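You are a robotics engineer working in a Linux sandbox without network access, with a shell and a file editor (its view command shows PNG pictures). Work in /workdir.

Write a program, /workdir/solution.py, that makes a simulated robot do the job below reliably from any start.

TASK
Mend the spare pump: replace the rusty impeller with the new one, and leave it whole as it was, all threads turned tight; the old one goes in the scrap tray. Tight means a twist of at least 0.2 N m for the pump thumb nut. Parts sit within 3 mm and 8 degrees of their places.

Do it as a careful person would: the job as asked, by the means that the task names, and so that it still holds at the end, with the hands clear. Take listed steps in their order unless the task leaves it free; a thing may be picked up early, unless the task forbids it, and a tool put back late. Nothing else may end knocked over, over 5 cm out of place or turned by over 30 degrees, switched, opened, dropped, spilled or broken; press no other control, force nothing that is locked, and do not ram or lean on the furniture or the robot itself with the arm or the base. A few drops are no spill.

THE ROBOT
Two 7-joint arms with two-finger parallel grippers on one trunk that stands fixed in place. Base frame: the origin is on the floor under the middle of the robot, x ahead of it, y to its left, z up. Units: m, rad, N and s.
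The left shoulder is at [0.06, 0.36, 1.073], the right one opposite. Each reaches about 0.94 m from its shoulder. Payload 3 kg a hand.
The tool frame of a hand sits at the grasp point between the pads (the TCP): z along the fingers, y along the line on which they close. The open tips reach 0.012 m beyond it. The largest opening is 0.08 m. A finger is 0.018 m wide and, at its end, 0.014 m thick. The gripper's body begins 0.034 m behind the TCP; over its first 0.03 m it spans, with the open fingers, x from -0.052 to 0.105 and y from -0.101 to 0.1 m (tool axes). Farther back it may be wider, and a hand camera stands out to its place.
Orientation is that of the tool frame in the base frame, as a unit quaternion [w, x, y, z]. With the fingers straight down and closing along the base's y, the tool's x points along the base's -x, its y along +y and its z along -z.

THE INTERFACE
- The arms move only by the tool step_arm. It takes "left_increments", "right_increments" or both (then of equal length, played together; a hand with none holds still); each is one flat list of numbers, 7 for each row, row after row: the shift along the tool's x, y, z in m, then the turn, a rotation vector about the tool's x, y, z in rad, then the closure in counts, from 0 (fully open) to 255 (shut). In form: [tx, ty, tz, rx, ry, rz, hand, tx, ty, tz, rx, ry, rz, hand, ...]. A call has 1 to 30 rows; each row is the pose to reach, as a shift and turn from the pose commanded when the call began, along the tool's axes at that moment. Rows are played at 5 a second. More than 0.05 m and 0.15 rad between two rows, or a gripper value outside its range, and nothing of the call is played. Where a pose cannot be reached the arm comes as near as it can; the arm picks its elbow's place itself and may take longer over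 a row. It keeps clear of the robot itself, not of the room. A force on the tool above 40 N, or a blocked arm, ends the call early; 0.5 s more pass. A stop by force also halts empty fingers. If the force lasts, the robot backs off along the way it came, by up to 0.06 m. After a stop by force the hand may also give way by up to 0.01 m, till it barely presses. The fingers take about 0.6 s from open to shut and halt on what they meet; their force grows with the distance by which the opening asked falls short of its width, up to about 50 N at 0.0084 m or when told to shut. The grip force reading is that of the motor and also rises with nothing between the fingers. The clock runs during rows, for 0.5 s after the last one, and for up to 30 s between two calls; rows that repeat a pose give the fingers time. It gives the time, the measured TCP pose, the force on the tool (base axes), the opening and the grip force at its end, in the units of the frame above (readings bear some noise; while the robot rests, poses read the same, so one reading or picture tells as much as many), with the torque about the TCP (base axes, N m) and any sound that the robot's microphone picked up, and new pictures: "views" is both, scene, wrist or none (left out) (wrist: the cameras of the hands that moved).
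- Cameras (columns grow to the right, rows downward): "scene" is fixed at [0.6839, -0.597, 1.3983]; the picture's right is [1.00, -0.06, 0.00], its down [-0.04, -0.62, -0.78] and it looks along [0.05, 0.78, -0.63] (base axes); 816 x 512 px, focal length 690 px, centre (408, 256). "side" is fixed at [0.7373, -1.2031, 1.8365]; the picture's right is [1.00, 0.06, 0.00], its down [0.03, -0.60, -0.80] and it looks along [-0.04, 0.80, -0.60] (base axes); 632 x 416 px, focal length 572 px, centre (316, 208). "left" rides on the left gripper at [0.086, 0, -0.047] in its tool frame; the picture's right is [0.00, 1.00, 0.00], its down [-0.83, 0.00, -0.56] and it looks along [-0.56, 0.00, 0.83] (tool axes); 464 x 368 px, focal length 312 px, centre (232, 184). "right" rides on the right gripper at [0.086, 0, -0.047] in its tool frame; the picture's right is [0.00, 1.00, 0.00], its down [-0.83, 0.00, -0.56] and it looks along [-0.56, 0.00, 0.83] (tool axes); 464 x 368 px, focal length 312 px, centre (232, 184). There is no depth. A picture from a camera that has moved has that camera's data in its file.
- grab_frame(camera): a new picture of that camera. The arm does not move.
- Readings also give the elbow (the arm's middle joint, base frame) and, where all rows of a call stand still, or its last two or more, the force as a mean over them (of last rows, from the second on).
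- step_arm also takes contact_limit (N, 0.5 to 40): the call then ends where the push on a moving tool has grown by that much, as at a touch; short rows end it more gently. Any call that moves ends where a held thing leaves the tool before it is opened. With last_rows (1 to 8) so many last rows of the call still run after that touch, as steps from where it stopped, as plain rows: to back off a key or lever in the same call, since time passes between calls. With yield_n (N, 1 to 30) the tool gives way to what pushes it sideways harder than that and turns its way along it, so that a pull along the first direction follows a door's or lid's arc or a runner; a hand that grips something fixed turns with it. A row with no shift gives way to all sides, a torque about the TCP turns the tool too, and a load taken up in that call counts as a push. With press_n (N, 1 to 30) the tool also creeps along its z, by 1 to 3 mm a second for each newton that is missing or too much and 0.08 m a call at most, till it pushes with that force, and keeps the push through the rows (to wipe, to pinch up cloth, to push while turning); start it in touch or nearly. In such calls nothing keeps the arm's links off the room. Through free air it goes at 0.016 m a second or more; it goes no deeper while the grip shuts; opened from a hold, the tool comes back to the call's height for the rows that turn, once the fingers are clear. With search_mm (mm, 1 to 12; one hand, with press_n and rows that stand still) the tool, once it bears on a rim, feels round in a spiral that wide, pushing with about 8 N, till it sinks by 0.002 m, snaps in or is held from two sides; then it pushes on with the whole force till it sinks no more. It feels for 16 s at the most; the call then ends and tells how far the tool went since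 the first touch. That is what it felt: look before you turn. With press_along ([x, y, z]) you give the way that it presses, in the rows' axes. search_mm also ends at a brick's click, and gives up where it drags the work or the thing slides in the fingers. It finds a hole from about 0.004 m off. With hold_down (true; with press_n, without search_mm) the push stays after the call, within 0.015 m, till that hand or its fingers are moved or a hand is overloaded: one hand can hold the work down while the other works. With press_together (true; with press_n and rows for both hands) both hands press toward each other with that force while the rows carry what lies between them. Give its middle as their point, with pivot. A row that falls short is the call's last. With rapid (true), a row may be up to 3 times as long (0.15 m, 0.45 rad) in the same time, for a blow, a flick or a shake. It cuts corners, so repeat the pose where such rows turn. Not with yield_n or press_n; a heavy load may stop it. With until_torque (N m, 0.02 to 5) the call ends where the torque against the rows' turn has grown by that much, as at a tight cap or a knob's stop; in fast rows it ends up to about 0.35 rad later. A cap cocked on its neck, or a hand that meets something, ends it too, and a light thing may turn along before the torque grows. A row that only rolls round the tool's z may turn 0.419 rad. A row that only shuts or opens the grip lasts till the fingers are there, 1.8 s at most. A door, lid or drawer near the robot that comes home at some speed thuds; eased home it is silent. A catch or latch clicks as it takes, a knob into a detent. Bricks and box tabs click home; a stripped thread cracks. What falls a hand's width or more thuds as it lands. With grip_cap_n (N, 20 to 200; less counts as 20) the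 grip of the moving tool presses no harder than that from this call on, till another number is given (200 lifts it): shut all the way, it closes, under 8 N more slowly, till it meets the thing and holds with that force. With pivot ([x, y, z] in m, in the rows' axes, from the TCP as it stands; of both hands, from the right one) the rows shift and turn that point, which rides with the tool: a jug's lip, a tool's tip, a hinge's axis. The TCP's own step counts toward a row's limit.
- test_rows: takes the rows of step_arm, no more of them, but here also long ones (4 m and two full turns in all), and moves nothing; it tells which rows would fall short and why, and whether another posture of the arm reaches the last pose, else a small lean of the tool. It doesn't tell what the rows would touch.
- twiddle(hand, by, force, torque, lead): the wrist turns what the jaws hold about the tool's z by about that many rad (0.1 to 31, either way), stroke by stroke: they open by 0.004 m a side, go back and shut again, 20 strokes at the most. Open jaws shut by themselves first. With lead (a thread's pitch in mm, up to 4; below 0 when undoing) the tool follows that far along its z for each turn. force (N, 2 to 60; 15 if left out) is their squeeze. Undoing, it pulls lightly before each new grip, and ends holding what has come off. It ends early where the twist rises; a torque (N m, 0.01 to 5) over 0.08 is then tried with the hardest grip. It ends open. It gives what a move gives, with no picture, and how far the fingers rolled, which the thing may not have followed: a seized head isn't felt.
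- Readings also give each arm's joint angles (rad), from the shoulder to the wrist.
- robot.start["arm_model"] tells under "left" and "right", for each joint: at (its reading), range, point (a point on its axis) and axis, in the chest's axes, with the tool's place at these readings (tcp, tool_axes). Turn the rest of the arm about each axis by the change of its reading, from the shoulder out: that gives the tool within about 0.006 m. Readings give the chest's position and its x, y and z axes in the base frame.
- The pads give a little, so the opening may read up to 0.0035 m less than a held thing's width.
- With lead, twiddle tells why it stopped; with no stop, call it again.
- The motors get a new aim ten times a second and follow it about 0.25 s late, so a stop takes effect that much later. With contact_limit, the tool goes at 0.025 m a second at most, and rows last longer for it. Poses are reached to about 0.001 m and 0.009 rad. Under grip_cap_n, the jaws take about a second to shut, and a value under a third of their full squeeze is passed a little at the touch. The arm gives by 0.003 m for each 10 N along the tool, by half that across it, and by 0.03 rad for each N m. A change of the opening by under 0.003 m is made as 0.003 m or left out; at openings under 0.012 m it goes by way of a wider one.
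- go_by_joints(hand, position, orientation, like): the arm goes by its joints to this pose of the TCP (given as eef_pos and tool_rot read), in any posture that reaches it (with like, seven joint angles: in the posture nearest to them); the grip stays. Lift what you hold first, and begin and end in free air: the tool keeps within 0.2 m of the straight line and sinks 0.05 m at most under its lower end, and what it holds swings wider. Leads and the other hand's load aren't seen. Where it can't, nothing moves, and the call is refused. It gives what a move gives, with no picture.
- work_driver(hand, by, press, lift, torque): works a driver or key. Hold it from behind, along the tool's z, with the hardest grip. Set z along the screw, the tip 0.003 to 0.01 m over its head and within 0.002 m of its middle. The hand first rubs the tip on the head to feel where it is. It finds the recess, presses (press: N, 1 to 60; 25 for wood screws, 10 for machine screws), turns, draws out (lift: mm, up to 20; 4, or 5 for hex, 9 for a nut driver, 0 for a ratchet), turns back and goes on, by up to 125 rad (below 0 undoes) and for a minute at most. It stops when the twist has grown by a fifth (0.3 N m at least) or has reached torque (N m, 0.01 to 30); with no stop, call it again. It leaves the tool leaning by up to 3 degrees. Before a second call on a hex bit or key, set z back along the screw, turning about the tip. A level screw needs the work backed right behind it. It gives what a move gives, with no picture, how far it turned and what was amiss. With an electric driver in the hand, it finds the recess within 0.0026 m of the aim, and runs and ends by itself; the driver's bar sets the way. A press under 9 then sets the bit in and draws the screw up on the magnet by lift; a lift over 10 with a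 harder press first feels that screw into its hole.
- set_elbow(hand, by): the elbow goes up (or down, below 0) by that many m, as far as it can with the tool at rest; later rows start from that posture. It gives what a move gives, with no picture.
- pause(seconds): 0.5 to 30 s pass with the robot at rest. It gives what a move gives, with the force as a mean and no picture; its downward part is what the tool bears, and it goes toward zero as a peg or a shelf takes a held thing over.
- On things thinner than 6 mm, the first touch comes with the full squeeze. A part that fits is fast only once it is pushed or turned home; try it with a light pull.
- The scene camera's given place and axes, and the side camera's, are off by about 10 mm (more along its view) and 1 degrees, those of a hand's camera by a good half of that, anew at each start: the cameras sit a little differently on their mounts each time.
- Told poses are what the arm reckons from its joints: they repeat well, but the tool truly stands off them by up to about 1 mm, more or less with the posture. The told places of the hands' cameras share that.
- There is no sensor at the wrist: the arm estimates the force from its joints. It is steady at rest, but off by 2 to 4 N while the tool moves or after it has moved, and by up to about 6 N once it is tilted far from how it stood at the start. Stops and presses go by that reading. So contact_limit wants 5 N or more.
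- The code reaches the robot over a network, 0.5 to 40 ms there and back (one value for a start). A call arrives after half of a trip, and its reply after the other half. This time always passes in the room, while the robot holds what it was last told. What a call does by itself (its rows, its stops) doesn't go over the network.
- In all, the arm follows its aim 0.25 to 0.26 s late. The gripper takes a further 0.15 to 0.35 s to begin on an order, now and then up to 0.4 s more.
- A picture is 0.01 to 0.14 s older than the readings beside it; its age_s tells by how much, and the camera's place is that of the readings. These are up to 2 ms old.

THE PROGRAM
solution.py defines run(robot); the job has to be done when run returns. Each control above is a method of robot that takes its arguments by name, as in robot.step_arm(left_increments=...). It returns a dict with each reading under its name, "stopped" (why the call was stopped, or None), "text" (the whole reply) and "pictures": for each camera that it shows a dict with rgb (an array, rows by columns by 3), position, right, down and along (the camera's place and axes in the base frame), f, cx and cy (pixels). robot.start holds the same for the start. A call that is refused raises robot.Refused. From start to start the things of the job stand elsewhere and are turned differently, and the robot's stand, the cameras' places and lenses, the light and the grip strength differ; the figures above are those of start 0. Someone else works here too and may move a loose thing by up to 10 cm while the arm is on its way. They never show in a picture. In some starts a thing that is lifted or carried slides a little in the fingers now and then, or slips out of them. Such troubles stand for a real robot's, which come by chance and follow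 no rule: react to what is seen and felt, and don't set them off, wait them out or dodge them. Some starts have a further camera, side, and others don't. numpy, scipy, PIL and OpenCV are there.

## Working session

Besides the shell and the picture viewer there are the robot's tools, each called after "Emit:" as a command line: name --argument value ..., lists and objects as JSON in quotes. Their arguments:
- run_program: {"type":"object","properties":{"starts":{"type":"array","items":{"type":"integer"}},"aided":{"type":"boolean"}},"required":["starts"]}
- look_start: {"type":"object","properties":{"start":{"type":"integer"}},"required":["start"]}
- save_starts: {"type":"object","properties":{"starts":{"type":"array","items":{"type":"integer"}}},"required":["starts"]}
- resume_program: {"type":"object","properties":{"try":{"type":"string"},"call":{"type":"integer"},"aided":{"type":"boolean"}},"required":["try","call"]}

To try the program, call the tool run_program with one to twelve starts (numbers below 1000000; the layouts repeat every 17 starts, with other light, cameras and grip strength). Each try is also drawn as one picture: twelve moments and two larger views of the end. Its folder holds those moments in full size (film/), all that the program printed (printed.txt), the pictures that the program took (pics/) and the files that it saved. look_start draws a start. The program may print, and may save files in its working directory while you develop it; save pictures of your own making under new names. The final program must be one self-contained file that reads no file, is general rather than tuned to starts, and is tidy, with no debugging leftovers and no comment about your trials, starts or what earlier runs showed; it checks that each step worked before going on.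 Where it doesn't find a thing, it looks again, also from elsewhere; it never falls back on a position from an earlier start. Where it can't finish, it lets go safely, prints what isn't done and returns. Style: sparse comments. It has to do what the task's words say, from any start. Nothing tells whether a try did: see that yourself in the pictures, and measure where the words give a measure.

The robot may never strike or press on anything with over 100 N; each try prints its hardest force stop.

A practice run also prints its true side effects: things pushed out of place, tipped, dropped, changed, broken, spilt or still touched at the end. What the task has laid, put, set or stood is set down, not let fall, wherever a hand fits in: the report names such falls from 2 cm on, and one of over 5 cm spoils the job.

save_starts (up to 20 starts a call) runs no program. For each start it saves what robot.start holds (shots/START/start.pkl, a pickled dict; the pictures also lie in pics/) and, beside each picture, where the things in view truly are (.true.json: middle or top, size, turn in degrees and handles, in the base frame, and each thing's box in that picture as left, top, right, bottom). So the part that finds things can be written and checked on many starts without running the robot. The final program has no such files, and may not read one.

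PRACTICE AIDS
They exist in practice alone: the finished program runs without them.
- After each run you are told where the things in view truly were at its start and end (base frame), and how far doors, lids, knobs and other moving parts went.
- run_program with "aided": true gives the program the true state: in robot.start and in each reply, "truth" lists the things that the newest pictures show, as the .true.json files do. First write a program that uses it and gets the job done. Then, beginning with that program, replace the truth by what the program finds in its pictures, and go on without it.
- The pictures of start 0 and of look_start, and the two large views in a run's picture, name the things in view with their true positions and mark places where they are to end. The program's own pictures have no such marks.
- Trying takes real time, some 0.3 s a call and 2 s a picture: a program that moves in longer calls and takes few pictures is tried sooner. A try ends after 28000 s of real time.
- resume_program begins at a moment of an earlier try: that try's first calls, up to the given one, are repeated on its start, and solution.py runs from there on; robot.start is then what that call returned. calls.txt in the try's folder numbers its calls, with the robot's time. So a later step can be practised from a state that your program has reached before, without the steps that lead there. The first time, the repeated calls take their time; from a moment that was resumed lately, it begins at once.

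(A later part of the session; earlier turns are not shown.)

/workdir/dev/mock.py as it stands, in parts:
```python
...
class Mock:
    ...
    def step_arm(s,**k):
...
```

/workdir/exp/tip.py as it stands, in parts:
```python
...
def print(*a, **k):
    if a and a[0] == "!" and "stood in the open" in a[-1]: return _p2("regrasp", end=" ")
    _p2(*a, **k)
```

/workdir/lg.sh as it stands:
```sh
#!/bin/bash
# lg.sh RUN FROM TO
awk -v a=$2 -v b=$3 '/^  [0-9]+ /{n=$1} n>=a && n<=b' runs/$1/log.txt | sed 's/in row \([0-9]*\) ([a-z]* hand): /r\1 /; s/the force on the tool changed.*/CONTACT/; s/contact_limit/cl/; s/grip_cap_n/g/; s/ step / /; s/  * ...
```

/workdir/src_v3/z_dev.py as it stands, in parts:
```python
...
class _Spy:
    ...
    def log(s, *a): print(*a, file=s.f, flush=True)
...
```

```bash
cd /workdir && sed -n 298,345p src/e_job.py; ./lg.sh 022_start3 62 76 260; echo; ./lg.sh 022_start4 110 120 260; echo; ./lg.sh 022_start13 44 69 260
```

```text
        options = []
        for arm, lean, lift in product(arms or self.arms, LEANS if part.fitted else LEANS + STEEP_LEANS, (0.0, 0.006) if part.shape is NUT else (0.0,)):
            poses, skew, widths = part.grasp(YAWS, lean, lift)
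            efforts = self.bench.effort(arm, poses, part, None if part.fitted else widths.max()) + 4 * skew + 50 * lift
            efforts[skew > 0.2] += 12 if part.shape is NUT else np.inf
            if part.askew:
                axis = part.axes[:, 2] @ tool_axes(YAWS, lean)
                level = np.arctan2(-axis[:, 0], -axis[:, 2])
                efforts += np.where(abs(axis[:, 1]) < 0.7, 0.5 * abs(level) + 3 * abs(level - np.clip(level, -0.85, 0.61)), 10)
            elif onward and np.isfinite(efforts.min()):
                efforts += min(onward(arm, lean), 10) if lean in LEANS else 10
            if part.shape is COVER:
                efforts += 0.3 * abs(wrap(YAWS - yaw_of(part.axes) - PI / 2))
            for pose in failed:
                efforts += 6 * np.exp(-(wrap(YAWS - pose.yaw) / 0.5) ** 2 - ((lean - pose.lean) / 0.3) ** 2)
            k = efforts.argmin()
            options.append((efforts[k] + 0.3 * (arm is not self.arm), arm, Pose(poses.place[k], YAWS[k], lean), widths[k]))
        effort, *grasp = min(options, key=lambda option: option[0])
        if not np.isfinite(effort):
            raise Trouble(f"no hand can get at the {part.name}")
        return grasp

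    def pick_up(self, part, onward=None):
        failed = []
        for _ in range(10):
            arm, pose, width = self.plan_grasp(part, onward, failed=failed)
            self.use(arm)
            expected, askew = part.place, part.askew
            self.travel(raised(pose, 0.05), width + 0.012)
            view = arm.look()
            flat = tilt_of(part.axes) < 0.07 and part.place[2] < self.bench.origin[2] + 0.003
            if not (flat and self.see(view, part) or self.is_there(view, part)):
                self.find(part)
                if np.linalg.norm(part.place - expected) < 0.003:
                    failed.append(pose)
                continue
            if np.linalg.norm(part.place - expected) > 0.003:
                continue
            pose = pose._replace(place=pose.place + part.place - expected)
            arm.move(raised(pose, 0.035), 0.01)
            arm.trim()
            if arm.lower(pose, 0) < 0.003 and (failed or not flat or self.is_there(arm.look(), part)) and self.grip(part, width):
                high = part.foot - self.bench.origin[2]
                self.rise(max(0.015, (STUD_TOP + 0.005 - high) * (high > 0.02)), 0.005)
                if askew or pose.lean in STEEP_LEANS:
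                    raise Misfit(f"the {part.name} has to be stood in the open first")
                return
            self.rise(0.05, 0.015)
 62 t95.7 r n6 [0.7913 -0.3272 0.8981] e [0.2 -1.5 -0.3] y3 l0.00 F [-0.7, -0.9, -1.2] w 0.08 
 63 pic right
 64 t97.7 r n6 [0.8216 -0.3591 0.8986] e [-0.2 -0.3 0.2] y83 l0.00 F [0.1, -0.4, 0.8] w 0.08 
 65 pic right
 66 t99.5 r n6 [0.8396 -0.335 0.9085] e [0. -0.1 0.1] y163 l0.00 F [0.8, 0.7, 0.4] w 0.08 
 67 pic right
= circle 0.45 [0.8209 -0.3175 0.7708] t132 T[1.3 0.8 0.2] y-12.0 t132
> pick_up new impeller
 68 t104.2 r n19 [0.8313 -0.3301 0.8799] e [11.1 -7.8 58.3] y-98 l-1.00 F [-0.4, -1.9, -1.3] w 0.08 cpu2.6 
 69 t105.1 r set_ n1 hand=right by=0.3 [0.831 -0.3302 0.8796] e [-0.3 -0.1 -0.3] y67 l-0.37 F [-0.5, -1.8, -1.0] w 0.08 
 70 pic right
= is_there True [(0.48, [0.4, 0.0, -0.1])]
 71 t106.0 r n22 [0.8295 -0.3303 0.8797] e [9.3 -8. 73.1] y-98 l-1.00 F [-1.6, -1.4, -1.9] w 0.08 
 72 t106.8 r n30 cl=6 [0.828 -0.3299 0.8789] e [6.1 -6.1 86.9] y-67 l-0.88 F [-0.8, -1.1, -2.4] w 0.08 

 110 pic right
 111 t174.9 r n6 [0.7532 -0.1667 0.8992] e [0.2 -0.3 0.4] y177 l0.00 F [-0.5, -1.6, 0.2] w 0.0795 
 112 pic right
= circle 0.51 [0.7168 -0.1644 0.7704] t131 T[0.8 -0.3 0.6] y158.0 t132
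> pick_up new impeller
 113 t180.3 r n18 [0.7339 -0.1679 0.8618] e [14.6 0.6 40.6] y-60 l-1.00 F [1.0, -1.4, -0.3] w 0.0795 cpu2.7 
 114 t181.2 r set_ n1 hand=right by=0.3 [0.7333 -0.1685 0.8608] e [-0.6 -0.6 -1.] y46 l-0.55 F [0.7, -0.5, 0.5] w 0.0795 
 115 pic right
= is_there True [(0.59, [0.2, -0.2, -0.0])]
 116 t181.9 r n14 [0.7326 -0.1682 0.861] e [13.3 0.3 54.8] y-60 l-1.00 F [0.5, -0.6, 0.0] w 0.0795 
 117 t182.6 r n30 cl=6 [0.7326 -0.1679 0.8609] e [12.9 0.6 86.8] y-57 l-0.99 F [0.4, 0.0, -0.3] w 0.0795 

 44 pic right
> find_tray 
> find new impeller
= see new impeller True [0.8084 -0.1927 0.7397] y-10.8 t0 T[0.6 0.7 0.3] y-71.0 t0 [(0.65, [0.3, 0.0, -0.0])]
 45 t56.9 r paus n1 seconds=0.5 [0.4707 -0.0113 1.0998] e [0.4 0.1 0.] y45 l0.00 F [-0.1, -2.0, -1.2] w 0.0797 
#### 1 take off thumb nut 1 call 45
> pick_up new impeller
 46 t60.6 r n15 [0.8082 -0.1938 0.8259] e [-0.2 -1.1 0.2] y38 l0.75 F [1.6, -1.2, 0.7] w 0.0302 
 47 t62.2 r set_ n1 hand=right by=0.3 [0.8085 -0.1936 0.8254] e [0.1 -0.9 -0.3] y38 l0.75 F [0.5, -1.5, 0.1] w 0.0302 
 48 pic right
= see new impeller False [0.8084 -0.1927 0.7397] y-10.8 t0 T[0.6 0.7 0.3] y-71.0 t0 [(0.11, [0.2, 0.0, -0.0])]
= is_there True [(0.42, [0.8, -0.3, -0.4])]
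 49 t63.4 r n2 [0.8082 -0.1925 0.8109] e [-0.2 0.2 0.2] y38 l0.75 F [0.4, -0.2, -0.3] w 0.0302 
 50 t66.3 r n12 cl=6 [0.8083 -0.1929 0.7761] e [-0.1 -0.2 0.4] y38 l0.75 F [0.2, -1.8, -0.6] w 0.0302 
 51 pic right
= is_there False [(0.17, [-0.9, -0.9, -0.5])]
 52 t67.6 r n4 [0.8082 -0.1923 0.8258] e [-0.2 0.4 0.1] y38 l0.75 F [0.6, -1.5, -0.2] w 0.0302 
 53 pic right
> find new impeller
= see new impeller False [0.8084 -0.1927 0.7397] y-10.8 t0 T[0.6 0.7 0.3] y-71.0 t0 [(0.08, [0.1, 0.4, 0.0])]
 54 t70.3 r n8 [0.7948 -0.1604 0.8987] e [-0.2 -0. -0.1] y-68 l0.00 F [1.9, -3.2, -2.8] w 0.0797 
 55 pic right
 56 t72.1 r n6 [0.7744 -0.2007 0.8988] e [0.2 -0.3 0.] y13 l0.00 F [2.0, -0.9, -1.9] w 0.0797 
 57 pic right
 58 t73.8 r n6 [0.8098 -0.2277 0.8985] e [-0.3 -0. -0.3] y93 l0.00 F [-0.5, -1.0, -0.6] w 0.0797 
 59 pic right
 60 t75.5 r n6 [0.8235 -0.2007 0.9089] e [-0. 0.4 0.1] y173 l0.00 F [0.3, -1.7, -1.1] w 0.0797 
 61 pic right
= circle 0.75 [0.8091 -0.1934 0.7397] t0 T[-0.1 1.3 0.3] y-71.0 t0
 62 t79.3 r n7 [0.8187 -0.1989 0.8883] e [9.6 -5.5 62.6] y98 l0.75 F [0.1, -0.6, -0.2] w 0.0302 cpu2.1 
 63 t80.1 r set_ n1 hand=right by=0.3 [0.8187 -0.1988 0.8882] e [0. 0.1 -0.1] y154 l0.18 F [0.1, -0.5, -0.2] w 0.0302 
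 64 pic right
= see new impeller True [0.8092 -0.1931 0.7397] y-11.9 t0 T[-0.2 1.1 0.3] y-71.0 t0 [(0.69, [-0.3, 0.3, 0.0])]
 65 t80.9 r n9 [0.8175 -0.1983 0.8866] e [8.3 -5.2 75.9] y98 l0.75 F [0.1, -0.4, 0.7] w 0.0302 
 66 t81.8 r n30 cl=6 [0.8153 -0.1998 0.8831] e [4.3 -5.6 84.1] y109 l0.63 F [0.0, -0.9, -0.7] w 0.0302 
```

```bash
cd /workdir && cat src/z_dev.py; cat build.py; tail -3 runs/022_start3/calls.txt | cut -c1-600
```

```text
# ---- development hooks ----
import pickle as _pk, time as _tm, base64 as _b64, zlib as _zl, traceback as _tb
np.set_printoptions(suppress=True, linewidth=250, precision=4)
_RESUME = None
_STOP = None
_real_run = run


class _Spy:
    def __init__(s, robot):
        s.r, s.start, s.Refused, s.n, s.last, s.job = robot, robot.start, robot.Refused, 0, robot.start, None
        s.f = open("log.txt", "w"); s.truth = robot.start.get("truth") or []; s.cpu = _tm.process_time()
    def log(s, *a): print(*a, file=s.f, flush=True)
    def __getattr__(s, name):
        def call(**k):
            cpu = _tm.process_time() - s.cpu
            r = getattr(s.r, name)(**k); s.n += 1
            s.truth = r.get("truth") or []
            hand = "left" if "left_increments" in k or k.get("hand") == "left" else "right"
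            if name == "grab_frame": s.log(f"  {s.n} pic {k['camera']}")
            else:
                rows = np.array(k.pop(hand + "_increments", [0] * 7)).reshape(-1, 7); k.pop("rapid", 0); k.pop("right_increments", 0)
                arm = [a for a in s.job.arms if a.name == hand][0]; p = np.array(r[hand + "_eef_pos"])
                extra = {a: b for a, b in r.items() if not a.startswith(("left", "right", "chest", "time", "text", "stop", "truth", "pictures"))}
                first = r["text"].split("\n")[0]
                s.log(f"  {s.n} t{r['time_s']} {hand[0]} {name[:4]} n{len(rows)}", *[f"{a}={b}" for a, b in k.items() if a != "press_along"], p, "e", ((p - arm.pose.place) * 1000).round(1), f"y{np.degrees(arm.pose.yaw):.0f} l{arm.pose.lean:.2f} F", r[hand + "_ft_force"], "w", r[hand + "_gripper_width"], f"cpu{cpu:.1f}" if cpu > .5 else "", s.near(p), extra or "", (r["stopped"] or "").split(";")[0][8:] or (first if "short" in first else ""))
                s.last = r
            s.cpu = _tm.process_time()
            return r
        return call
    def origin(s, t):
        c = np.array(t["centre"]); n = t["name"]
        if "cover" in n: return c - about_z(np.radians(t["yaw"])) @ [0, .0107, .02]
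        return c - UP * (.0075 if "nut" in n else .018)
    def near(s, p, key=None):
        part = s.job.held
        key = key or (part and part.name.replace("thumb ", "").split()[0])
        c = [t for t in s.truth if key and key in t["name"] and "centre" in t]
        if not c: return ""
        t = min(c, key=lambda t: np.linalg.norm(s.origin(t) - p))
        return f"T{((s.origin(t) - p) * 1000).round(1)} y{t['yaw']} t{t['tilt']}"


def _trace(name):
    f = getattr(Job, name)
    def g(self, *a, **k):
        spy = self.robot; part = next((x for x in a if isinstance(x, Part)), self.held)
        quiet = name in ("see", "is_there", "check_hold", "grip", "circle")
        if not quiet: spy.log(">", name, part.name if part else "")
        before = self.hold
        try: r = f(self, *a, **k)
        except Trouble as e:
            if not hasattr(e, "seen"): e.seen = 1; spy.log("!", name, repr(e)); print("!", spy.n, name, repr(e))
            raise
        if name == "see": spy.log("= see", part.name, r, part.place, f"y{np.degrees(yaw_of(part.axes)):.1f} t{np.degrees(np.arccos(min(1, part.axes[2, 2]))):.0f}", part.place is not None and spy.near(part.place, part.name.replace("thumb ", "").split()[0]), _Q[-1:])
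        elif name == "circle": spy.log("= circle", round(r.quality, 2), r.place, r.quality and f"t{np.degrees(tilt_of(r.axes)):.0f} " + spy.near(r.place + (r.axes[:, 2] - UP) * part.shape.tiers[-1][1] / 2, part.name.replace("thumb ", "").split()[0]))
        elif name == "measure_pump": spy.log("= pump", self.arm.name, self.arm.pump, "mount", self.arm.camera.mount.round(6).tolist(), "cast", self.arm.camera.cast)
        elif name == "check_hold":
            spy.log("= hold", (self.hold[0] * 1000).round(1), f"lean{self.level_lean():.3f}", _Q[-5:], "SLID" if self.hold is not before else "")
            if self.hold is not before: print("slid", spy.n, part.name, ((self.hold[0] - before[0]) * 1000).round(1))
        elif isinstance(r, (bool, np.bool_)):
            spy.log("=", name, r, _Q[-1:])
            if not r: print("no:", spy.n, name, part and part.name)
        return r
    setattr(Job, name, g)


_Q = []
_fit = fit
def fit(view, edges, place, *a, **k):
    r = _fit(view, edges, place, *a, **k); _Q.append((round(r[2], 2), ((r[0] - place) * 1000).round(1).tolist())); del _Q[:-9]
    return r


for _n in ("find_pump measure_pump find_tray see find grip check_hold pick_up is_there set_down put_aside lift_out insert is_seated seat scrap is_scrapped unscrew screw_on travel circle").split():
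    if hasattr(Job, _n) and _n != "travel": _trace(_n)
_init, _steps = Job.__init__, Job.steps


def _state(job):
    return _pk.dumps(dict(
        arms=[{**{k: v for k, v in vars(a).items() if k in ("pump", "opening", "ordered")}, "camera": vars(a.camera), "pose": tuple(a.pose)} for a in job.arms],
        parts=[{k: v for k, v in vars(p).items() if k != "shape"} for p in job.bench.parts],
        bench={k: v for k, v in vars(job.bench).items() if k != "parts"}, arm=job.arms.index(job.arm), spot=job.cover_spot, n=job.robot.n))


def _new_init(self, robot):
    robot.job = self
    if _RESUME: robot.start = {**robot.start, "pictures": {"scene": 0, "side": 0}}
    _init(self, robot)
    if _RESUME:
        d = _pk.loads(_zl.decompress(_b64.b64decode(_RESUME[1])))
        for a, v in zip(self.arms, d["arms"]): vars(a.camera).update(v.pop("camera")); a.pose = Pose(*v.pop("pose")); vars(a).update(v)
        for p, v in zip(self.bench.parts, d["parts"]): vars(p).update(v)
        vars(self.bench).update(d["bench"]); self.arm = self.arms[d["arm"]]; self.cover_spot = d["spot"]; robot.n = d["n"]


def _new_steps(self):
    def wrapped(k, name, f):
        def g():
            if _STOP is not None and k >= _STOP: raise SystemExit
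            if k: self.robot.pause(seconds=0.5)
            self.robot.log("#### step", k, name, "call", self.robot.n); open(f"state{k}.pkl", "wb").write(_state(self))
            if "_EXPERIMENT" in globals(): _EXPERIMENT(self, k)
            f()
        return f"{k}", g
    return [wrapped(k, *s) for k, s in enumerate(_steps(self))][_RESUME[0] if _RESUME else 0:]


Job.__init__, Job.steps = _new_init, _new_steps
_print = print
def print(*a, **k):
    if a and a[0] == "Done:": k["end"] = " "; a = a[1:]
    _print(*a, **k)


def run(robot):
    try: _real_run(_Spy(robot))
    except SystemExit: pass
import sys,glob,base64,zlib,re
# build.py [final] [resume=FOLDER:STEP] [stop=K] [exp=FILE]
o=dict(a.split('=') if '=' in a else (a,1) for a in sys.argv[1:])
s=''.join(open(f).read() for f in sorted(glob.glob('src/[a-y]_*.py')))
if 'final' not in o:
    d=open('src/z_dev.py').read()
    if 'resume' in o:
        f,k=o['resume'].split(':')
        d=d.replace('_RESUME = None',f"_RESUME = {k}, {base64.b64encode(zlib.compress(open(f'runs/{f}/state{k}.pkl','rb').read()))!r}")
        print([l for l in open(f'runs/{f}/log.txt') if l.startswith(f'#### step {k} ')])
    if 'stop' in o: d=d.replace('_STOP = None',f"_STOP = {o['stop']}")
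    s+=d+(open(o['exp']).read() if 'exp' in o else '')
open('solution.py','w').write(s); compile(s,'s','exec'); print(s.count('\n'),'lines')
70 105.2 s grab_frame
71 106.0 s step_arm
72 106.8 s step_arm
```

```bash
cd /workdir && cat > solution.py <<'E'
import numpy as np
def run(robot):
    r = robot.start
    print(r["text"].split("\n")[0], r["stopped"], r["right_eef_pos"], r["right_tool_rot"], r["right_joint angles"])
    r = robot.step_arm(right_increments=[0,0,0,0,0,0,0]*3)
    print(r["text"].split("\n")[0], r["stopped"], r["right_eef_pos"], r["right_tool_rot"])
    r = robot.step_arm(right_increments=[0,0.01,0,0,0,0,0, 0,0.02,0,0,0,0,0, 0,0.03,0,0,0,0,0])
    print(r["text"].split("\n")[0], r["stopped"], r["right_eef_pos"], r["right_tool_rot"])
E
python3 - <<'E'
import re,glob,numpy as np
n=0
for f in sorted(glob.glob('/workdir/runs/02[012]_*/log.txt')):
    for l in open(f):
        m=re.search(r' e \[([^\]]*)\]',l)
        if m and ' step ' in l:
            e=np.array(m.group(1).split(),float); n+=1
            if np.linalg.norm(e)>6 and 'force' not in l and 'left the' not in l and 'press_n' not in l: print(f.split('/')[3],l.strip()[:170])
print(n)
E
```

```text
021_start43 163 t339.4 r step n13 [ 0.671  -0.1655  0.8036] e [ 3.3  0.7 11.9] y45 l-0.00 F [1.3, 2.0, 19.8] w 0.0359  T[  0.4  -0.1 -28.6] y-45.0 t3
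021_start45 326 t652.1 r step n15 grip_cap_n=200 [ 0.6367 -0.0556  0.8213] e [-4.2 -3.2 -3.6] y218 l0.01 F [0.0, -0.5, 0.9] w 0.0255
022_start13 62 t79.3 r step n7 [ 0.8187 -0.1989  0.8883] e [ 9.6 -5.5 62.6] y98 l0.75 F [0.1, -0.6, -0.2] w 0.0302 cpu2.1
022_start13 65 t80.9 r step n9 [ 0.8175 -0.1983  0.8866] e [ 8.3 -5.2 75.9] y98 l0.75 F [0.1, -0.4, 0.7] w 0.0302
022_start13 66 t81.8 r step n30 contact_limit=6 [ 0.8153 -0.1998  0.8831] e [ 4.3 -5.6 84.1] y109 l0.63 F [0.0, -0.9, -0.7] w 0.0302
022_start3 58 t92.0 r step n12 [ 0.8207 -0.3443  0.8955] e [   3.6  -27.5 -143.9] y3 l0.00 F [1.7, -2.9, 1.6] w 0.08
022_start3 68 t104.2 r step n19 [ 0.8313 -0.3301  0.8799] e [11.1 -7.8 58.3] y-98 l-1.00 F [-0.4, -1.9, -1.3] w 0.08 cpu2.6
022_start3 71 t106.0 r step n22 [ 0.8295 -0.3303  0.8797] e [ 9.3 -8.  73.1] y-98 l-1.00 F [-1.6, -1.4, -1.9] w 0.08
022_start3 72 t106.8 r step n30 contact_limit=6 [ 0.828  -0.3299  0.8789] e [ 6.1 -6.1 86.9] y-67 l-0.88 F [-0.8, -1.1, -2.4] w 0.08
022_start4 113 t180.3 r step n18 [ 0.7339 -0.1679  0.8618] e [14.6  0.6 40.6] y-60 l-1.00 F [1.0, -1.4, -0.3] w 0.0795 cpu2.7
022_start4 116 t181.9 r step n14 [ 0.7326 -0.1682  0.861 ] e [13.3  0.3 54.8] y-60 l-1.00 F [0.5, -0.6, 0.0] w 0.0795
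022_start4 117 t182.6 r step n30 contact_limit=6 [ 0.7326 -0.1679  0.8609] e [12.9  0.6 86.8] y-57 l-0.99 F [0.4, 0.0, -0.3] w 0.0795
5165
```

Emit:
resume_program --try "022_start3" --call 68 --aided true

```text
start 3: the program ran to its end; ended at 107 s after 2 calls; force stops 0; side effects: none; picture: runs/023_start3/film.png
truly, at the start (base frame, m): new impeller middle [0.726, -0.285, 0.758], turned 115.0 degrees; clear pump cover middle [0.704, -0.13, 0.812], turned -45.0 degrees; pump thumb nut middle [0.738, -0.097, 0.809], turned -45.0 degrees; pump thumb nut middle [0.64, -0.123, 0.809], turned -45.0 degrees; pump thumb nut middle [0.712, -0.194, 0.809], turned -45.0 degrees; rusty impeller middle [0.697, -0.138, 0.791], turned -45.0 degrees; scrap top [0.53, 0.064, 0.744], turned -45.0 degrees; scrap tray middle [0.53, 0.064, 0.755], turned -45.0 degrees; leaflet middle [0.881, -0.027, 0.873], turned -48.0 degrees
truly, at the end (base frame, m): new impeller middle [0.82, -0.33, 0.759], turned -12.0 degrees; clear pump cover middle [0.704, -0.13, 0.812], turned -45.0 degrees; pump thumb nut middle [0.738, -0.097, 0.809], turned -45.0 degrees; pump thumb nut middle [0.64, -0.123, 0.809], turned -45.0 degrees; pump thumb nut middle [0.712, -0.194, 0.809], turned -45.0 degrees; rusty impeller middle [0.697, -0.138, 0.791], turned -45.0 degrees; scrap top [0.53, 0.064, 0.744], turned -45.0 degrees; steel top platen middle [0.969, -0.53, 0.77], turned -45.0 degrees; leaflet middle [0.881, -0.027, 0.873], turned -48.0 degrees
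time_s: 104.2 None [0.8313, -0.3302, 0.8799] [-0.151, -0.544, 0.82, -0.101] [0.22, 1.306, -0.36, 0.476, 0.026, 1.555, -1.084]
time_s: 105.4 None [0.8311, -0.3302, 0.8798] [-0.151, -0.544, 0.819, -0.101]
time_s: 106.7 None [0.804, -0.3186, 0.8803] [-0.151, -0.544, 0.819, -0.101]
```

```bash
cd /workdir && cat > solution.py <<'E'
def run(robot):
    r = robot.start
    print([l for l in r["text"].split("\n") if not l.startswith(("left", "right", "chest"))], list(r))
E
./lg.sh 021_start43 158 168 200; echo; ./lg.sh 021_start45 322 331 200; echo; ./lg.sh 022_start3 55 60 200
```

```text
 158 t327.2 r paus n1 seconds=0.5 [0.8378 -0.1952 0.8086] e [0.6 0.2 -0.1] y75 l0.24 F [0.4, -0.6, -0.2] w 0.0375 
#### 4 take off the cover call 158
> lift_out cover
 159 t329.6 r n8 [0.7672 -0.0667 0.8574] e [0. 1. 0.1] y45 l0.00 F [1.8, 0.3, 0.3] w 0.0476 
 160 t332.5 r n12 cl=6 [0.7673 -0.0679 0.8217] e [0.1 -0.2 -0.6] y45 l0.00 F [0.2, 0.8, 0.0] w 0.0476 
 161 t333.7 r n1 g=200 [0.7672 -0.0679 0.8217] e [0. -0.2 -0.6] y45 l0.00 F [-0.4, 0.6, 2.5] w 0.0359 
= grip True [(0.88, [-1.1, 2.1, 0.4])]
 162 t336.0 r n9 [0.7682 -0.0681 0.8543] e [1. -0.4 -0.] y45 l0.00 F [0.2, -0.3, -1.5] w 0.0359 T[-0.8 -0.5 -29.3] y-45.0 t0 
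> put_aside cover
 163 t339.4 r n13 [0.671 -0.1655 0.8036] e [3.3 0.7 11.9] y45 l-0.00 F [1.3, 2.0, 19.8] w 0.0359 T[0.4 -0.1 -28.6] y-45.0 t3 
 164 pic right
= hold [-0.2 -0. 29.4] lean-0.005 [(0.41, [0.3, -0.2, 1.2]), (0.41, [-2.5, -3.0, 1.3]), (0.31, [2.4, 1.8, -1.8]), (0.3, [-0.3, -0.9, 2.0]), (0.1, [-0.9, -0.9, 0.1])] 
> set_down cover
 165 t340.4 r n1 [0.6697 -0.1643 0.7995] e [2. 1.9 4.8] y45 l-0.00 F [1.5, 1.8, 27.5] w 0.0373 T[0.6 -0.1 -27.5] y-46.0 t7 
 166 t341.5 r n12 cl=6 [0.6709 -0.1639 0.8018] e [3.2 2.3 40.1] y45 l-0.00 F [-0.4, -0.2, 7.3] w 0.0361 T[0.1 -0.3 -27.8] y-48.0 t7 r3 CONTACT
 167 t342.8 r n4 [0.6695 -0.1643 0.8268] e [1.8 1.9 2.1] y45 l-0.00 F [1.3, 0.9, -2.3] w 0.0359 T[0.4 0.3 -27.8] y-49.0 t5 
= set_down False [(0.1, [-0.9, -0.9, 0.1])]
 168 t346.6 r n16 [0.5079 -0.0011 0.7916] e [2. 1.7 -0.1] y45 l-0.00 F [0.7, 0.1, -0.5] w 0.0357 T[0. 0.1 -28.6] y-49.0 t5 

 322 t626.9 r n6 cl=6 [0.6414 -0.0528 0.8335] e [0.3 -0.5 12.2] y15 l0.01 F [-0.6, -1.6, 0.4] w 0.0258 T[0.6 -0.2 -16.] y131.0 t0 r4 CONTACT
 323 t628.0 r n5 cl=6 [0.6412 -0.0528 0.8333] e [0.1 -0.5 12.] y15 l0.01 F [0.3, -2.0, 0.3] w 0.0258 T[-0.2 -0.2 -15.8] y131.0 t0 r3 CONTACT
 324 t645.9 r n2 press_n=6 search_mm=4 [0.64 -0.0529 0.8254] e [-0.9 -0.4 -7.9] y15 l0.01 F [12.5, 4.1, 1.0] w 0.0258 T[0. -0.1 -15.9] y130.0 t1 {'the right tool went since the first touch': [-0.0005,
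 325 t647.5 r n6 [0.6403 -0.0525 0.8251] e [0.3 0.4 0.7] y-75 l0.02 F [13.5, 6.7, 3.3] w 0.0258 
 326 t652.1 r n15 g=200 [0.6367 -0.0556 0.8213] e [-4.2 -3.2 -3.6] y218 l0.01 F [0.0, -0.5, 0.9] w 0.0255 
 327 t655.2 r n13 [0.6417 -0.0568 0.8201] e [0.8 -4.4 -3.8] y-75 l0.01 F [6.5, -6.4, -3.6] w 0.0255 
 328 t659.9 r n15 g=200 [0.6405 -0.0527 0.8228] e [-0.4 -0.3 -1.1] y218 l0.01 F [0.0, -1.4, -1.1] w 0.0258 
 329 t663.0 r n13 [0.6408 -0.053 0.8216] e [-0.1 -0.6 -1.3] y-75 l0.01 F [-0.7, -1.6, -0.4] w 0.0258 
 330 t667.1 r n15 g=200 [0.6407 -0.0529 0.822] e [-0.2 -0.5 -0.9] y218 l0.01 F [1.1, -1.3, -1.6] w 0.0262 
 331 t670.2 r n13 [0.6409 -0.0531 0.8212] e [0. -0.7 -0.7] y-75 l0.01 F [-0.7, -4.3, -1.5] w 0.0258 

 55 t85.6 r set_ n1 hand=right by=0.3 [0.8226 -0.3508 0.7835] e [-0.5 -0.6 -0.9] y-98 l-1.00 F [2.5, -2.1, -0.8] w 0.018 T[2.4 17.8 -13.5] y-5.0 t100 
 56 t86.8 r n1 [0.8226 -0.351 0.7833] e [-0.5 -0.8 -1.1] y-98 l-1.00 F [2.4, -3.1, -0.1] w 0.0351 
 57 t89.3 r paus n1 seconds=2.0 [0.8226 -0.3509 0.7834] e [-0.5 -0.7 -1.] y-98 l-1.00 F [2.6, -3.0, -0.3] w 0.0351 
 58 t92.0 r n12 [0.8207 -0.3443 0.8955] e [3.6 -27.5 -143.9] y3 l0.00 F [1.7, -2.9, 1.6] w 0.08 
 59 pic right
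#### drop
> find new impeller
 60 t93.7 r n4 [0.8178 -0.2887 0.899] e [-0.7 1.2 0.6] y-78 l0.00 F [-0.4, -2.7, 1.7] w 0.08 
```

Emit:
resume_program --try "022_start3" --call 68 --aided true

```text
start 3: the program ran to its end; ended at 104 s after 0 calls; force stops 0; side effects: none; picture: runs/024_start3/film.png
truly, at the start (base frame, m): new impeller middle [0.726, -0.285, 0.758], turned 115.0 degrees; clear pump cover middle [0.704, -0.13, 0.812], turned -45.0 degrees; pump thumb nut middle [0.738, -0.097, 0.809], turned -45.0 degrees; pump thumb nut middle [0.64, -0.123, 0.809], turned -45.0 degrees; pump thumb nut middle [0.712, -0.194, 0.809], turned -45.0 degrees; rusty impeller middle [0.697, -0.138, 0.791], turned -45.0 degrees; scrap top [0.53, 0.064, 0.744], turned -45.0 degrees; scrap tray middle [0.53, 0.064, 0.755], turned -45.0 degrees; leaflet middle [0.881, -0.027, 0.873], turned -48.0 degrees
truly, at the end (base frame, m): new impeller middle [0.82, -0.33, 0.759], turned -12.0 degrees; clear pump cover middle [0.704, -0.13, 0.812], turned -45.0 degrees; pump thumb nut middle [0.738, -0.097, 0.809], turned -45.0 degrees; pump thumb nut middle [0.64, -0.123, 0.809], turned -45.0 degrees; pump thumb nut middle [0.712, -0.194, 0.809], turned -45.0 degrees; rusty impeller middle [0.697, -0.138, 0.791], turned -45.0 degrees; scrap top [0.53, 0.064, 0.744], turned -45.0 degrees; leaflet middle [0.881, -0.027, 0.873], turned -48.0 degrees; clear pressure barrel middle [1.131, -0.495, 0.806], turned -45.0 degrees
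['time_s: 104.2'] ['stopped', 'text', 'time_s', 'left_eef_pos', 'left_tool_rot', 'left_ft_force', 'left_moment', 'left_gripper_width', 'left_finger_force', 'left_joint angles', 'left_elbow', 'right_eef_pos', 'right_tool_rot', 'right_ft_force', 'right_moment', 'right_gripper_width', 'right_finger_force', 'right_joint angles', 'right_elbow', 'right hand out of reach, approached as far as the arm can', "right joints allow a turn about the tool's z of", 'chest position', 'chest axes', 'truth', 'pictures', 'arm_model']
```

```bash
cd /workdir && cat src/a_view.py src/b_parts.py
```

```text
"""Replace the rusty impeller of the spare pump with the new one."""
from collections import namedtuple
from contextlib import suppress
from functools import partial
from itertools import chain, combinations, product

import cv2
import numpy as np
from scipy import ndimage
from scipy.optimize import least_squares
from scipy.spatial.transform import Rotation as Rot

PI = np.pi
UP = np.array([0.0, 0.0, 1.0])
USUAL_BENCH_HEIGHT = 0.74
PITCH = 0.00125
THREAD = 0.0076


class Trouble(Exception):
    """A step cannot be finished."""


class Lost(Trouble):
    """The held thing has left the fingers."""


class Misfit(Trouble):
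    """The held thing does not go into its place."""


def wrap(angle, period=2 * PI):
    return (angle + period / 2) % period - period / 2


def about_z(angle):
    c, s = np.cos(angle), np.sin(angle)
    return np.array([[c, -s, 0.0], [s, c, 0.0], [0.0, 0.0, 1.0]])


def heading(angle):
    return np.array([np.cos(angle), np.sin(angle), 0.0])


def at(point, z):
    return np.array([point[0], point[1], z])


def apart(a, b):
    return np.hypot(a[0] - b[0], a[1] - b[1])


def unit(vectors):
    return vectors / (np.linalg.norm(vectors, axis=-1, keepdims=True) + 1e-12)


def ramp(value, low, high):
    return np.clip((value - low) / (high - low), 0, 1)


def ring(radius, z, count=36, middle=(0.0, 0.0)):
    a = np.arange(count) * 2 * PI / count
    return np.c_[middle[0] + radius * np.cos(a), middle[1] + radius * np.sin(a), np.full(count, z)]


def line(a, b, count):
    return np.linspace(a, b, count)


class Camera:
    """A camera's offset on its mount and its colour cast, both learnt from pictures."""

    def __init__(self):
        self.mount = np.zeros(6)
        self.cast = None


class View:
    def __init__(self, picture, camera):
        self.camera = camera
        self.f = picture["f"]
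        self.centre = np.array([picture["cx"], picture["cy"]]) - 0.5
        self.told_place = np.array(picture["position"], float)
        self.told_axes = np.array([picture[k] for k in ("right", "down", "along")], float).T
        self.aim(camera.mount)
        rgb = cv2.GaussianBlur(np.asarray(picture["rgb"], np.float32), (0, 0), 0.7)
        log = np.log(rgb + 8)
        red, blue = log[..., 0] - log[..., 1], log[..., 2] - log[..., 1]
        cast = camera.cast
        if cast is None:
            cast, share = self.bench_tint(red, blue, rgb[..., 1])
            if share > 0.15:
                camera.cast = cast
        red, blue = red - cast[0], blue - cast[1]
        light = log.mean(axis=2)
        glare = ramp(-blue, 0.17, 0.27) * ramp(light, 5.0, 5.25)
        brass = np.maximum(ramp(red - blue, 0.4, 0.8) * ramp(-blue - 0.9 * red, -0.06, 0.14), glare)
        green = ramp(-red, 0.02, 0.06) * ramp(red, -0.3, -0.22) * ramp(-blue, 0.02, 0.06) * ramp(blue, -0.3, -0.22)
        plain = ramp(red, -0.07, -0.03) * ramp(-abs(red - blue), -0.4, -0.3) * (1 - glare)
        self.maps = {
            "light": light,
            "green": green,
            "other": 1 - green,
            "brass": brass,
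            "plain": plain,
            "pale": plain * ramp(light, 4.2, 4.5),
            "blue": ramp(blue - red, 0.2, 0.4) * ramp(blue, 0.08, 0.2),
            "red": ramp(red, 0.6, 0.85) * ramp(blue, -0.4, -0.25),
            "rust": ramp(red, 0.18, 0.32) * ramp(red + blue, -0.1, 0.05) * ramp(-red, -0.9, -0.7),
            "colour": np.sqrt(rgb),
        }

    @staticmethod
    def bench_tint(red, blue, green):
        """How far the bench's colour is from its plain green, and how much of the picture it fills."""
        likely = (red + blue < -0.12) & (red < 0.02) & (red > -0.45) & (blue < 0.1) & (blue > -0.4) & (green > 50) & (green < 240)
        if likely.mean() < 0.02:
            return np.zeros(2, np.float32), 0.0
        counts, r, b = np.histogram2d(red[likely], blue[likely], 60, [[-0.5, 0.1], [-0.45, 0.15]])
        i, j = np.unravel_index(ndimage.gaussian_filter(counts, 1.5).argmax(), counts.shape)
        share = np.mean(np.hypot(red - r[i] - 0.005, blue - b[j] - 0.005) < 0.05)
        return np.float32([r[i] + 0.105, b[j] + 0.115]), share

    def aim(self, mount):
        self.place = self.told_place + self.told_axes @ mount[:3]
        self.axes = self.told_axes @ Rot.from_rotvec(mount[3:]).as_matrix()

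    def project(self, points):
        local = (points - self.place) @ self.axes
        return self.centre + self.f * local[..., :2] / np.maximum(local[..., 2:], 1e-3)

    def passes(self, points, middle):
        """How near the lines of sight to these points come to a place."""
        return np.linalg.norm(np.cross(unit(points - self.place), middle - self.place), axis=-1)

    def sample(self, kind, pixels, outside=np.nan):
        image = self.maps[kind]
        grid = np.clip(pixels, -9, 9999).astype(np.float32).reshape(len(pixels), -1, 2)
        values = cv2.remap(image, grid, None, cv2.INTER_LINEAR, borderValue=(outside,) * 4)
        return values.reshape(pixels.shape[:-1] + image.shape[2:])


class Edge:
    """A model edge: `kind` lies inside it (outside with sign -1); kind None is a thin dark line.

    The points run anticlockwise on a top face (underside with face -1), or are a cloud whose outline is meant (face 0).
    """

    def __init__(self, points, kind, sign=1, face=1, weight=1.0):
        self.points, self.kind, self.sign, self.face, self.weight = points, kind, sign, face, weight

    def shows(self, view, place, axes):
        return self.face * ((view.place - place) @ axes[:, 2] - self.points[0, 2]) >= 0

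    def trace(self, view, place, axes):
        points, pixels = self.points, view.project(place + self.points @ axes.T)
        if self.face:
            along = self.face * np.gradient(pixels, axis=0)
        else:
            outer = cv2.convexHull(np.float32(pixels), clockwise=True, returnPoints=False)[:, 0]
            table = np.c_[points, pixels][np.r_[outer, outer[0]]]
            length = np.r_[0, np.cumsum(np.linalg.norm(np.diff(table[:, 3:], axis=0), axis=1))]
            table = np.array([np.interp(np.arange(120) / 120 * length[-1], length, column) for column in table.T]).T
            points, pixels, along = table[1::3, :3], table[1::3, 3:], table[2::3, 3:] - table[::3, 3:]
        return points, pixels, unit(along[:, ::-1] * [-1, 1])

    def response(self, view, pixels, normals, reach):
        steps = np.arange(-2 * reach - 4, 2 * reach + 5) / 2
        lines = pixels[:, None] + steps[:, None] * normals[:, None]
        if self.kind is None:
            light = view.sample("light", lines)
            strength = 6 * (np.minimum(light[:, :-8], light[:, 8:]) - light[:, 4:-4])
        else:
            colour = view.sample("colour", lines)
            strength = np.linalg.norm(colour[:, 5:-3] - colour[:, 3:-5], axis=2)
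            if self.sign:
                inner = view.sample(self.kind, lines)
                strength *= ramp(self.sign * (inner[:, :-8] - inner[:, 8:]), 0, 0.1 if self.kind == "light" else 0.4)
        return steps[4:-4], np.nan_to_num(strength).clip(0)

    def match(self, view, place, axes, reach):
        """Model points, the edge pixels found for them, the edge normals and a weight for each."""
        points, pixels, normals = self.trace(view, place, axes)
        steps, strength = self.response(view, pixels, normals, reach)
        left, mid, right = strength[:, :-2], strength[:, 1:-1], strength[:, 2:]
        appeal = np.tanh(mid) * np.exp(-(steps[1:-1] / reach) ** 2) * ((mid >= left) & (mid > right))
        rows, best = np.arange(len(points)), appeal.argmax(axis=1)
        left, mid, right = left[rows, best], mid[rows, best], right[rows, best]
        shift = steps[best + 1] + 0.25 * (right - left) / np.maximum(2 * mid - left - right, 1e-6)
        weight = ramp(mid, 0.15, 0.6) * (appeal[rows, best] > 0)
        return points, pixels + np.clip(shift, -reach, reach)[:, None] * normals, normals, weight * self.weight


def match_all(view, edges, place, axes, reach):
    matches = [e.match(view, place, axes, reach) for e in edges if e.shows(view, place, axes)]
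    return [np.concatenate(column) for column in zip(*matches)]


def misses(view, matches, place, axes):
    points, pixels, normals, _ = matches
    return ((view.project(place + points @ axes.T) - pixels) * normals).sum(axis=1)


def scan(view, marks, middle, span, cell, yaws=(0.0,)):
    """Score a pattern of colour marks at every place of a grid; gives places, scores and yaws."""
    n = int(span / cell)
    pad = int(max(np.hypot(*m[1][:, :2].T).max() for m in marks) / cell) + 1
    steps = np.arange(-n - pad, n + pad + 1) * cell
    grid = middle + np.stack(np.meshgrid(steps, steps, [0.0], indexing="ij"), axis=-1)[:, :, 0]
    layers = [weight * view.sample(kind, view.project(grid + UP * points[0, 2]), 0.25) for kind, points, weight in marks]
    scores = np.zeros((len(yaws), 2 * n + 1, 2 * n + 1), np.float32)
    for score, yaw in zip(scores, yaws):
        for layer, (_, points, _) in zip(layers, marks):
            cells = np.rint(points @ about_z(yaw).T / cell).astype(int) + pad
            score += sum(layer[i:i + 2 * n + 1, j:j + 2 * n + 1] for i, j, _ in cells) / len(cells)
    return grid[pad:-pad, pad:-pad].reshape(-1, 3), scores.max(axis=0).ravel(), np.asarray(yaws)[scores.argmax(axis=0).ravel()]


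def best_of(places, scores, yaws):
    k = scores.argmax()
    return places[k], float(scores[k]), float(yaws[k])


def peaks(places, scores, spacing, most):
    found = []
    while len(found) < most and (scores > 0).any():
        found.append(places[scores.argmax()])
        scores = scores * (np.linalg.norm(places - found[-1], axis=1) > spacing)
    return found


def polygon(corners, count):
    return np.vstack([line(a, b, count + 2)[1:-1] for a, b in zip(corners, np.roll(corners, -1, axis=0))])


def rectangle(x0, x1, y0, y1, z, count):
    return polygon(np.array([[x0, y0, z], [x1, y0, z], [x1, y1, z], [x0, y1, z]]), count)


def rings(*sizes, count=90, middle=(0.0, 0.0)):
    return np.vstack([ring(radius, z, count, middle) for radius, z in sizes])


def vane(k, aside=0.0):
    radius = np.linspace(0.015, 0.031, 10)
    angle = k * PI / 3 + 1.1 * np.log(radius / 0.01287)
    across = angle + np.arctan(1.1) - PI / 2
    return np.c_[radius * np.cos(angle) + aside * np.cos(across), radius * np.sin(angle) + aside * np.sin(across), np.full(10, 0.0141)]


def impeller(colour):
    disc = Edge(rings((0.0328, 0.0005), (0.0328, 0.003), count=120), colour, face=0)
    bore = Edge(polygon(ring(0.0051, 0.036, 6) @ about_z(PI / 6).T, 5), colour, -1)
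    return Shape(
        marks=[(colour, rings((0.013, 0.006), (0.027, 0.006), count=16), 1.0), (colour, ring(0.042, 0.006, 24), -1.0)],
        edges=[disc, bore] + [Edge(vane(k, side * 0.001)[::side], "light", weight=0.6) for k in range(6) for side in (1, -1)],
        hull=[disc, Edge(rings((0.0092, 0.014), (0.0092, 0.0355)), colour, 0, 0, 0.5),
              Edge(ring(0.0047, 0.036, 20), colour, -1), Edge(ring(0.0047, 0, 20), "light", -1, -1)],
        round=1, period=PI / 3, sure=0.43, bulk=rings((0.033, 0), (0.016, 0), (0.033, 0.003), (0.031, 0.014), (0.009, 0.036), count=24),
        tiers=[(0.033, 0.015), (0.0095, 0.036)], core=(0.025, 0.008), grip=0.033, width=0.0184, seat=0.033)


# A part's origin is the middle of its underside; the pump's lies on the bench under its shaft.
# `marks` and `edges` show on an upright part, the first `round` edges whatever its turn; `hull` shows any way up.
# A fit counts from quality `sure` on. `tiers` and `core` are radii and heights: of the bulk, and of a ball of its colour.
Shape = namedtuple("Shape", "marks edges hull round period sure bulk tiers core grip width seat")
Fit = namedtuple("Fit", "place axes quality")
STUDS = [0.058 * heading(a) for a in np.radians([330, 210, 90])]
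STUD_TOP = 0.079
NUT_BODY = rings((0.0075, 0.0), (0.0134, 0.0063), (0.0134, 0.0138), (0.0124, 0.0148))
NUT_EDGES = [Edge(NUT_BODY, "brass", face=0), Edge(ring(0.0041, 0.015, 20), "light", -1)]
NUT = Shape(
    marks=[("brass", ring(0.009, 0.01, 12), 1.0), ("brass", ring(0.021, 0.01, 16), -1.0)],
    edges=NUT_EDGES, hull=NUT_EDGES + [Edge(ring(0.0041, 0.0, 20), "light", -1, -1)],
    round=2, period=None, sure=0.64, bulk=NUT_BODY[::4],
    tiers=[(0.0135, 0.015)], core=(0.012, 0.0105), grip=0.0155, width=0.026, seat=0.062)
INLET = [Edge(ring(0.0118, 0.0395), "light", -1), Edge(rings((0.018, 0.01), (0.018, 0.0395)), "plain", face=0)]
COVER = Shape(
    marks=[("plain", ring(0.015, 0.0395, 12), 0.5), ("plain", ring(0.015, 0.012, 12), 0.5),
           ("other", ring(0.034, 0.026, 16), -0.5), ("other", ring(0.075, 0.0, 16), -0.2)],
    edges=INLET + [Edge(ring(0.0042, 0.0101, 16, s), "light", -1) for s in STUDS] + [Edge(ring(0.0061, 0.0101, 16, s), "plain") for s in STUDS],
    hull=[INLET[0], Edge(INLET[1].points, "plain", 0, 0)],
    round=2, period=2 * PI / 3, sure=0.62, bulk=rings((0.069, 0), (0.05, 0), (0.032, 0), (0.014, 0), count=30),
    tiers=[(0.069, 0.01), (0.018, 0.04)], core=(0.019, 0.025), grip=0.03, width=0.0357, seat=0.052)
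NEW, RUSTY = impeller("brass"), impeller("rust")

TRAY_MARKS = [("red", rectangle(-0.061, 0.061, -0.051, 0.051, 0.028, 8), 0.7),
              ("red", rectangle(-0.04, 0.04, -0.03, 0.03, 0.015, 3), 0.3),
              ("red", rectangle(-0.071, 0.071, -0.061, 0.061, 0.028, 8), -0.3)]
PUMP_MARKS = [("brass", np.vstack([ring(0.007, 0.075, 3, s) for s in STUDS]), 0.3),
              ("brass", line([0.09, 0.03, 0.04], [0.105, 0.03, 0.04], 3), 0.1),
              ("blue", ring(0.043, 0.045, 12), 0.25),
              ("plain", rectangle(-0.135, -0.075, -0.01, 0.025, 0.025, 2), 0.15),
              ("green", rectangle(-0.18, 0.14, -0.085, 0.095, 0.0, 5), 0.2),
              ("pale", rectangle(-0.18, 0.14, -0.085, 0.095, 0.0, 5), -0.2)]
THREE_NUTS = [("brass", np.vstack([ring(0.009, 0.077, 8, s) for s in STUDS]), 1.0),
              ("brass", np.vstack([ring(0.019, 0.074, 8, s) for s in STUDS]), -0.5)]
PUMP_EDGES = ([Edge(NUT_BODY + at(s, NUT.seat), "brass", face=0) for s in STUDS]
              + [Edge(ring(0.0118, 0.0915), "light", -1), Edge(ring(0.018, 0.0915), "light"), Edge(ring(0.0414, 0.052, 60), None)])
# Plate, motor, outlet, housing and studs, each as x, y, half length, half width, corner radius and height.
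PUMP_BLOCKS = ([(-0.039, -0.001, 0.109, 0.059, 0, 0.006), (-0.1, 0.01, 0.05, 0.023, 0, 0.056), (0.072, 0.03, 0.041, 0.014, 0, 0.056),
                (0, 0, 0, 0, 0.048, 0.052)] + [(*s[:2], 0, 0, *size) for s in STUDS for size in ((0.011, 0.052), (0.004, STUD_TOP))])


def fit(views, edges, place, axes, slack, reaches=(5, 3, 2), frame=np.eye(3)):
    """Shift and turn a model, each way about as far as its slack, till its edges lie on the pictures'."""
    slack = np.array(slack, float)
    free = slack > 0

    def pose(x):
        change = np.zeros(6)
        change[free] = x * slack[free]
        return place + frame @ change[:3], Rot.from_rotvec(frame @ change[3:]).as_matrix() @ axes

    def all_misses(pose):
        return np.concatenate([misses(view, matches, *pose) for view, matches in zip(views, found)])

    x, prior = np.zeros(free.sum()), np.eye(free.sum())
    for reach in reaches:
        found = [match_all(view, edges, *pose(x), reach) for view in views]
        weight, miss = np.concatenate([matches[3] for matches in found]), all_misses(pose(x))
        slopes = np.array([all_misses(pose(x + 0.01 * u)) - miss for u in prior]) / 0.01
        for _ in range(8):
            weighted = slopes * 65 * len(views) / len(miss) * weight ** 2 / (1 + (4 * miss / reach) ** 2)
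            step = np.linalg.solve(weighted @ slopes.T + prior, -weighted @ miss - x)
            x, miss = x + step, miss + step @ slopes
    return Fit(*pose(x), float(np.mean((weight > 0.1) & (abs(miss) < 1.0))))


def best_fit(fits):
    return max(fits, key=lambda f: f.quality)


def yaw_of(axes):
    return np.arctan2(axes[1, 0], axes[0, 0])


def tilt_of(axes):
    return np.arccos(np.clip(axes[2, 2], -1, 1))


def best_turn(views, shape, place, axes):
    def strength(turned):
        return sum(np.tanh(e.response(view, *e.trace(view, place, turned)[1:], 1)[1].max(axis=1)).sum()
                   for e in shape.edges[shape.round:] for view in views)

    return max((axes @ about_z(turn) for turn in np.arange(0, shape.period, 0.001 / shape.tiers[0][0])), key=strength)


def fit_upright(view, shape, place):
    """Fit an upright part that stands about here."""
    starts = place + np.vstack([[0, 0, 0], ring(0.004, 0, 4)])
    found = best_fit(fit([view], shape.edges[:shape.round], p, np.eye(3), (0.01, 0.01, 0.0005, 0, 0, 0), (8, 4, 2)) for p in starts)
    if shape.period is None:
        return found
    return fit([view], shape.edges, found.place, best_turn([view], shape, *found[:2]), (0.005, 0.005, 0.0005, 0, 0, 0.1), (3, 2, 2))


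def fit_any_way_up(views, shape, middle):
    """Fit a part whose bulk lies about here; the cover's tube looks the same from both ends."""
    slack = (0.02, 0.02, 0.02, 0.6, 0.6, 0)
    tilts = ((0, 1), (25, 6), (55, 8)) if shape is COVER else ((0, 1), (40, 6), (90, 8), (135, 6), (180, 1))
    tries = [Rot.from_rotvec(np.radians(tilt) * heading(2 * PI * k / count)).as_matrix() for tilt, count in tilts for k in range(count)]
    reaches = (24, 14, 8, 4) if shape is COVER else (14, 8, 4)
    rough = [fit(views, shape.hull, middle - shape.core[1] * axes[:, 2], axes, slack, reaches, axes) for axes in tries]
    rough.sort(key=lambda f: -f.quality)
    return best_fit(fit(views, shape.hull, f.place, f.axes, slack, (8, 4, 2, 2), f.axes) for f in rough[:4])


def match_pump(view, origin, yaw):
    place, _, yaw = best_of(*scan(view, THREE_NUTS, origin, 0.03, 0.0015, yaw + np.radians(np.arange(-6, 7, 2))))
    starts = [place + share * (view.place - place - 0.077 * UP) for share in (0, -0.06, 0.06)]
    place, axes, quality = best_fit(fit([view], PUMP_EDGES, p, about_z(yaw), (0.02, 0.02, 0.02, 0, 0, 0.1), (6, 3, 2)) for p in starts)
    return match_all(view, PUMP_EDGES, place, axes, 2) if quality > 0.5 else None


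def calibrate(sightings, origin, yaw):
    """Fit the camera's mount and the pump's place on the bench to several views of the closed pump."""
    views = [view for view, _ in sightings]
    found = [matches for _, matches in sightings]
    spread = np.array([0.005, 0.005, 0.01, 0.008, 0.008, 0.012, 0.1, 0.1, 0.5])

    def pump(x):
        change = x * spread
        for view in views:
            view.aim(change[:6])
        return origin + at(change[6:8], 0), about_z(yaw + change[8])

    def residuals(x):
        pose = pump(x)
        return np.concatenate([misses(v, m, *pose) * m[3] for v, m in zip(views, found)] + [x])

    x = least_squares(residuals, np.zeros(9)).x
    for _ in range(2):
        x = least_squares(residuals, x, loss="soft_l1", f_scale=0.5).x
        found = [match_all(v, PUMP_EDGES, *pump(x), 2) for v in views]
    views[0].camera.mount = (x * spread)[:6]
    return pump(x)[0], yaw + x[8] * spread[8]
```

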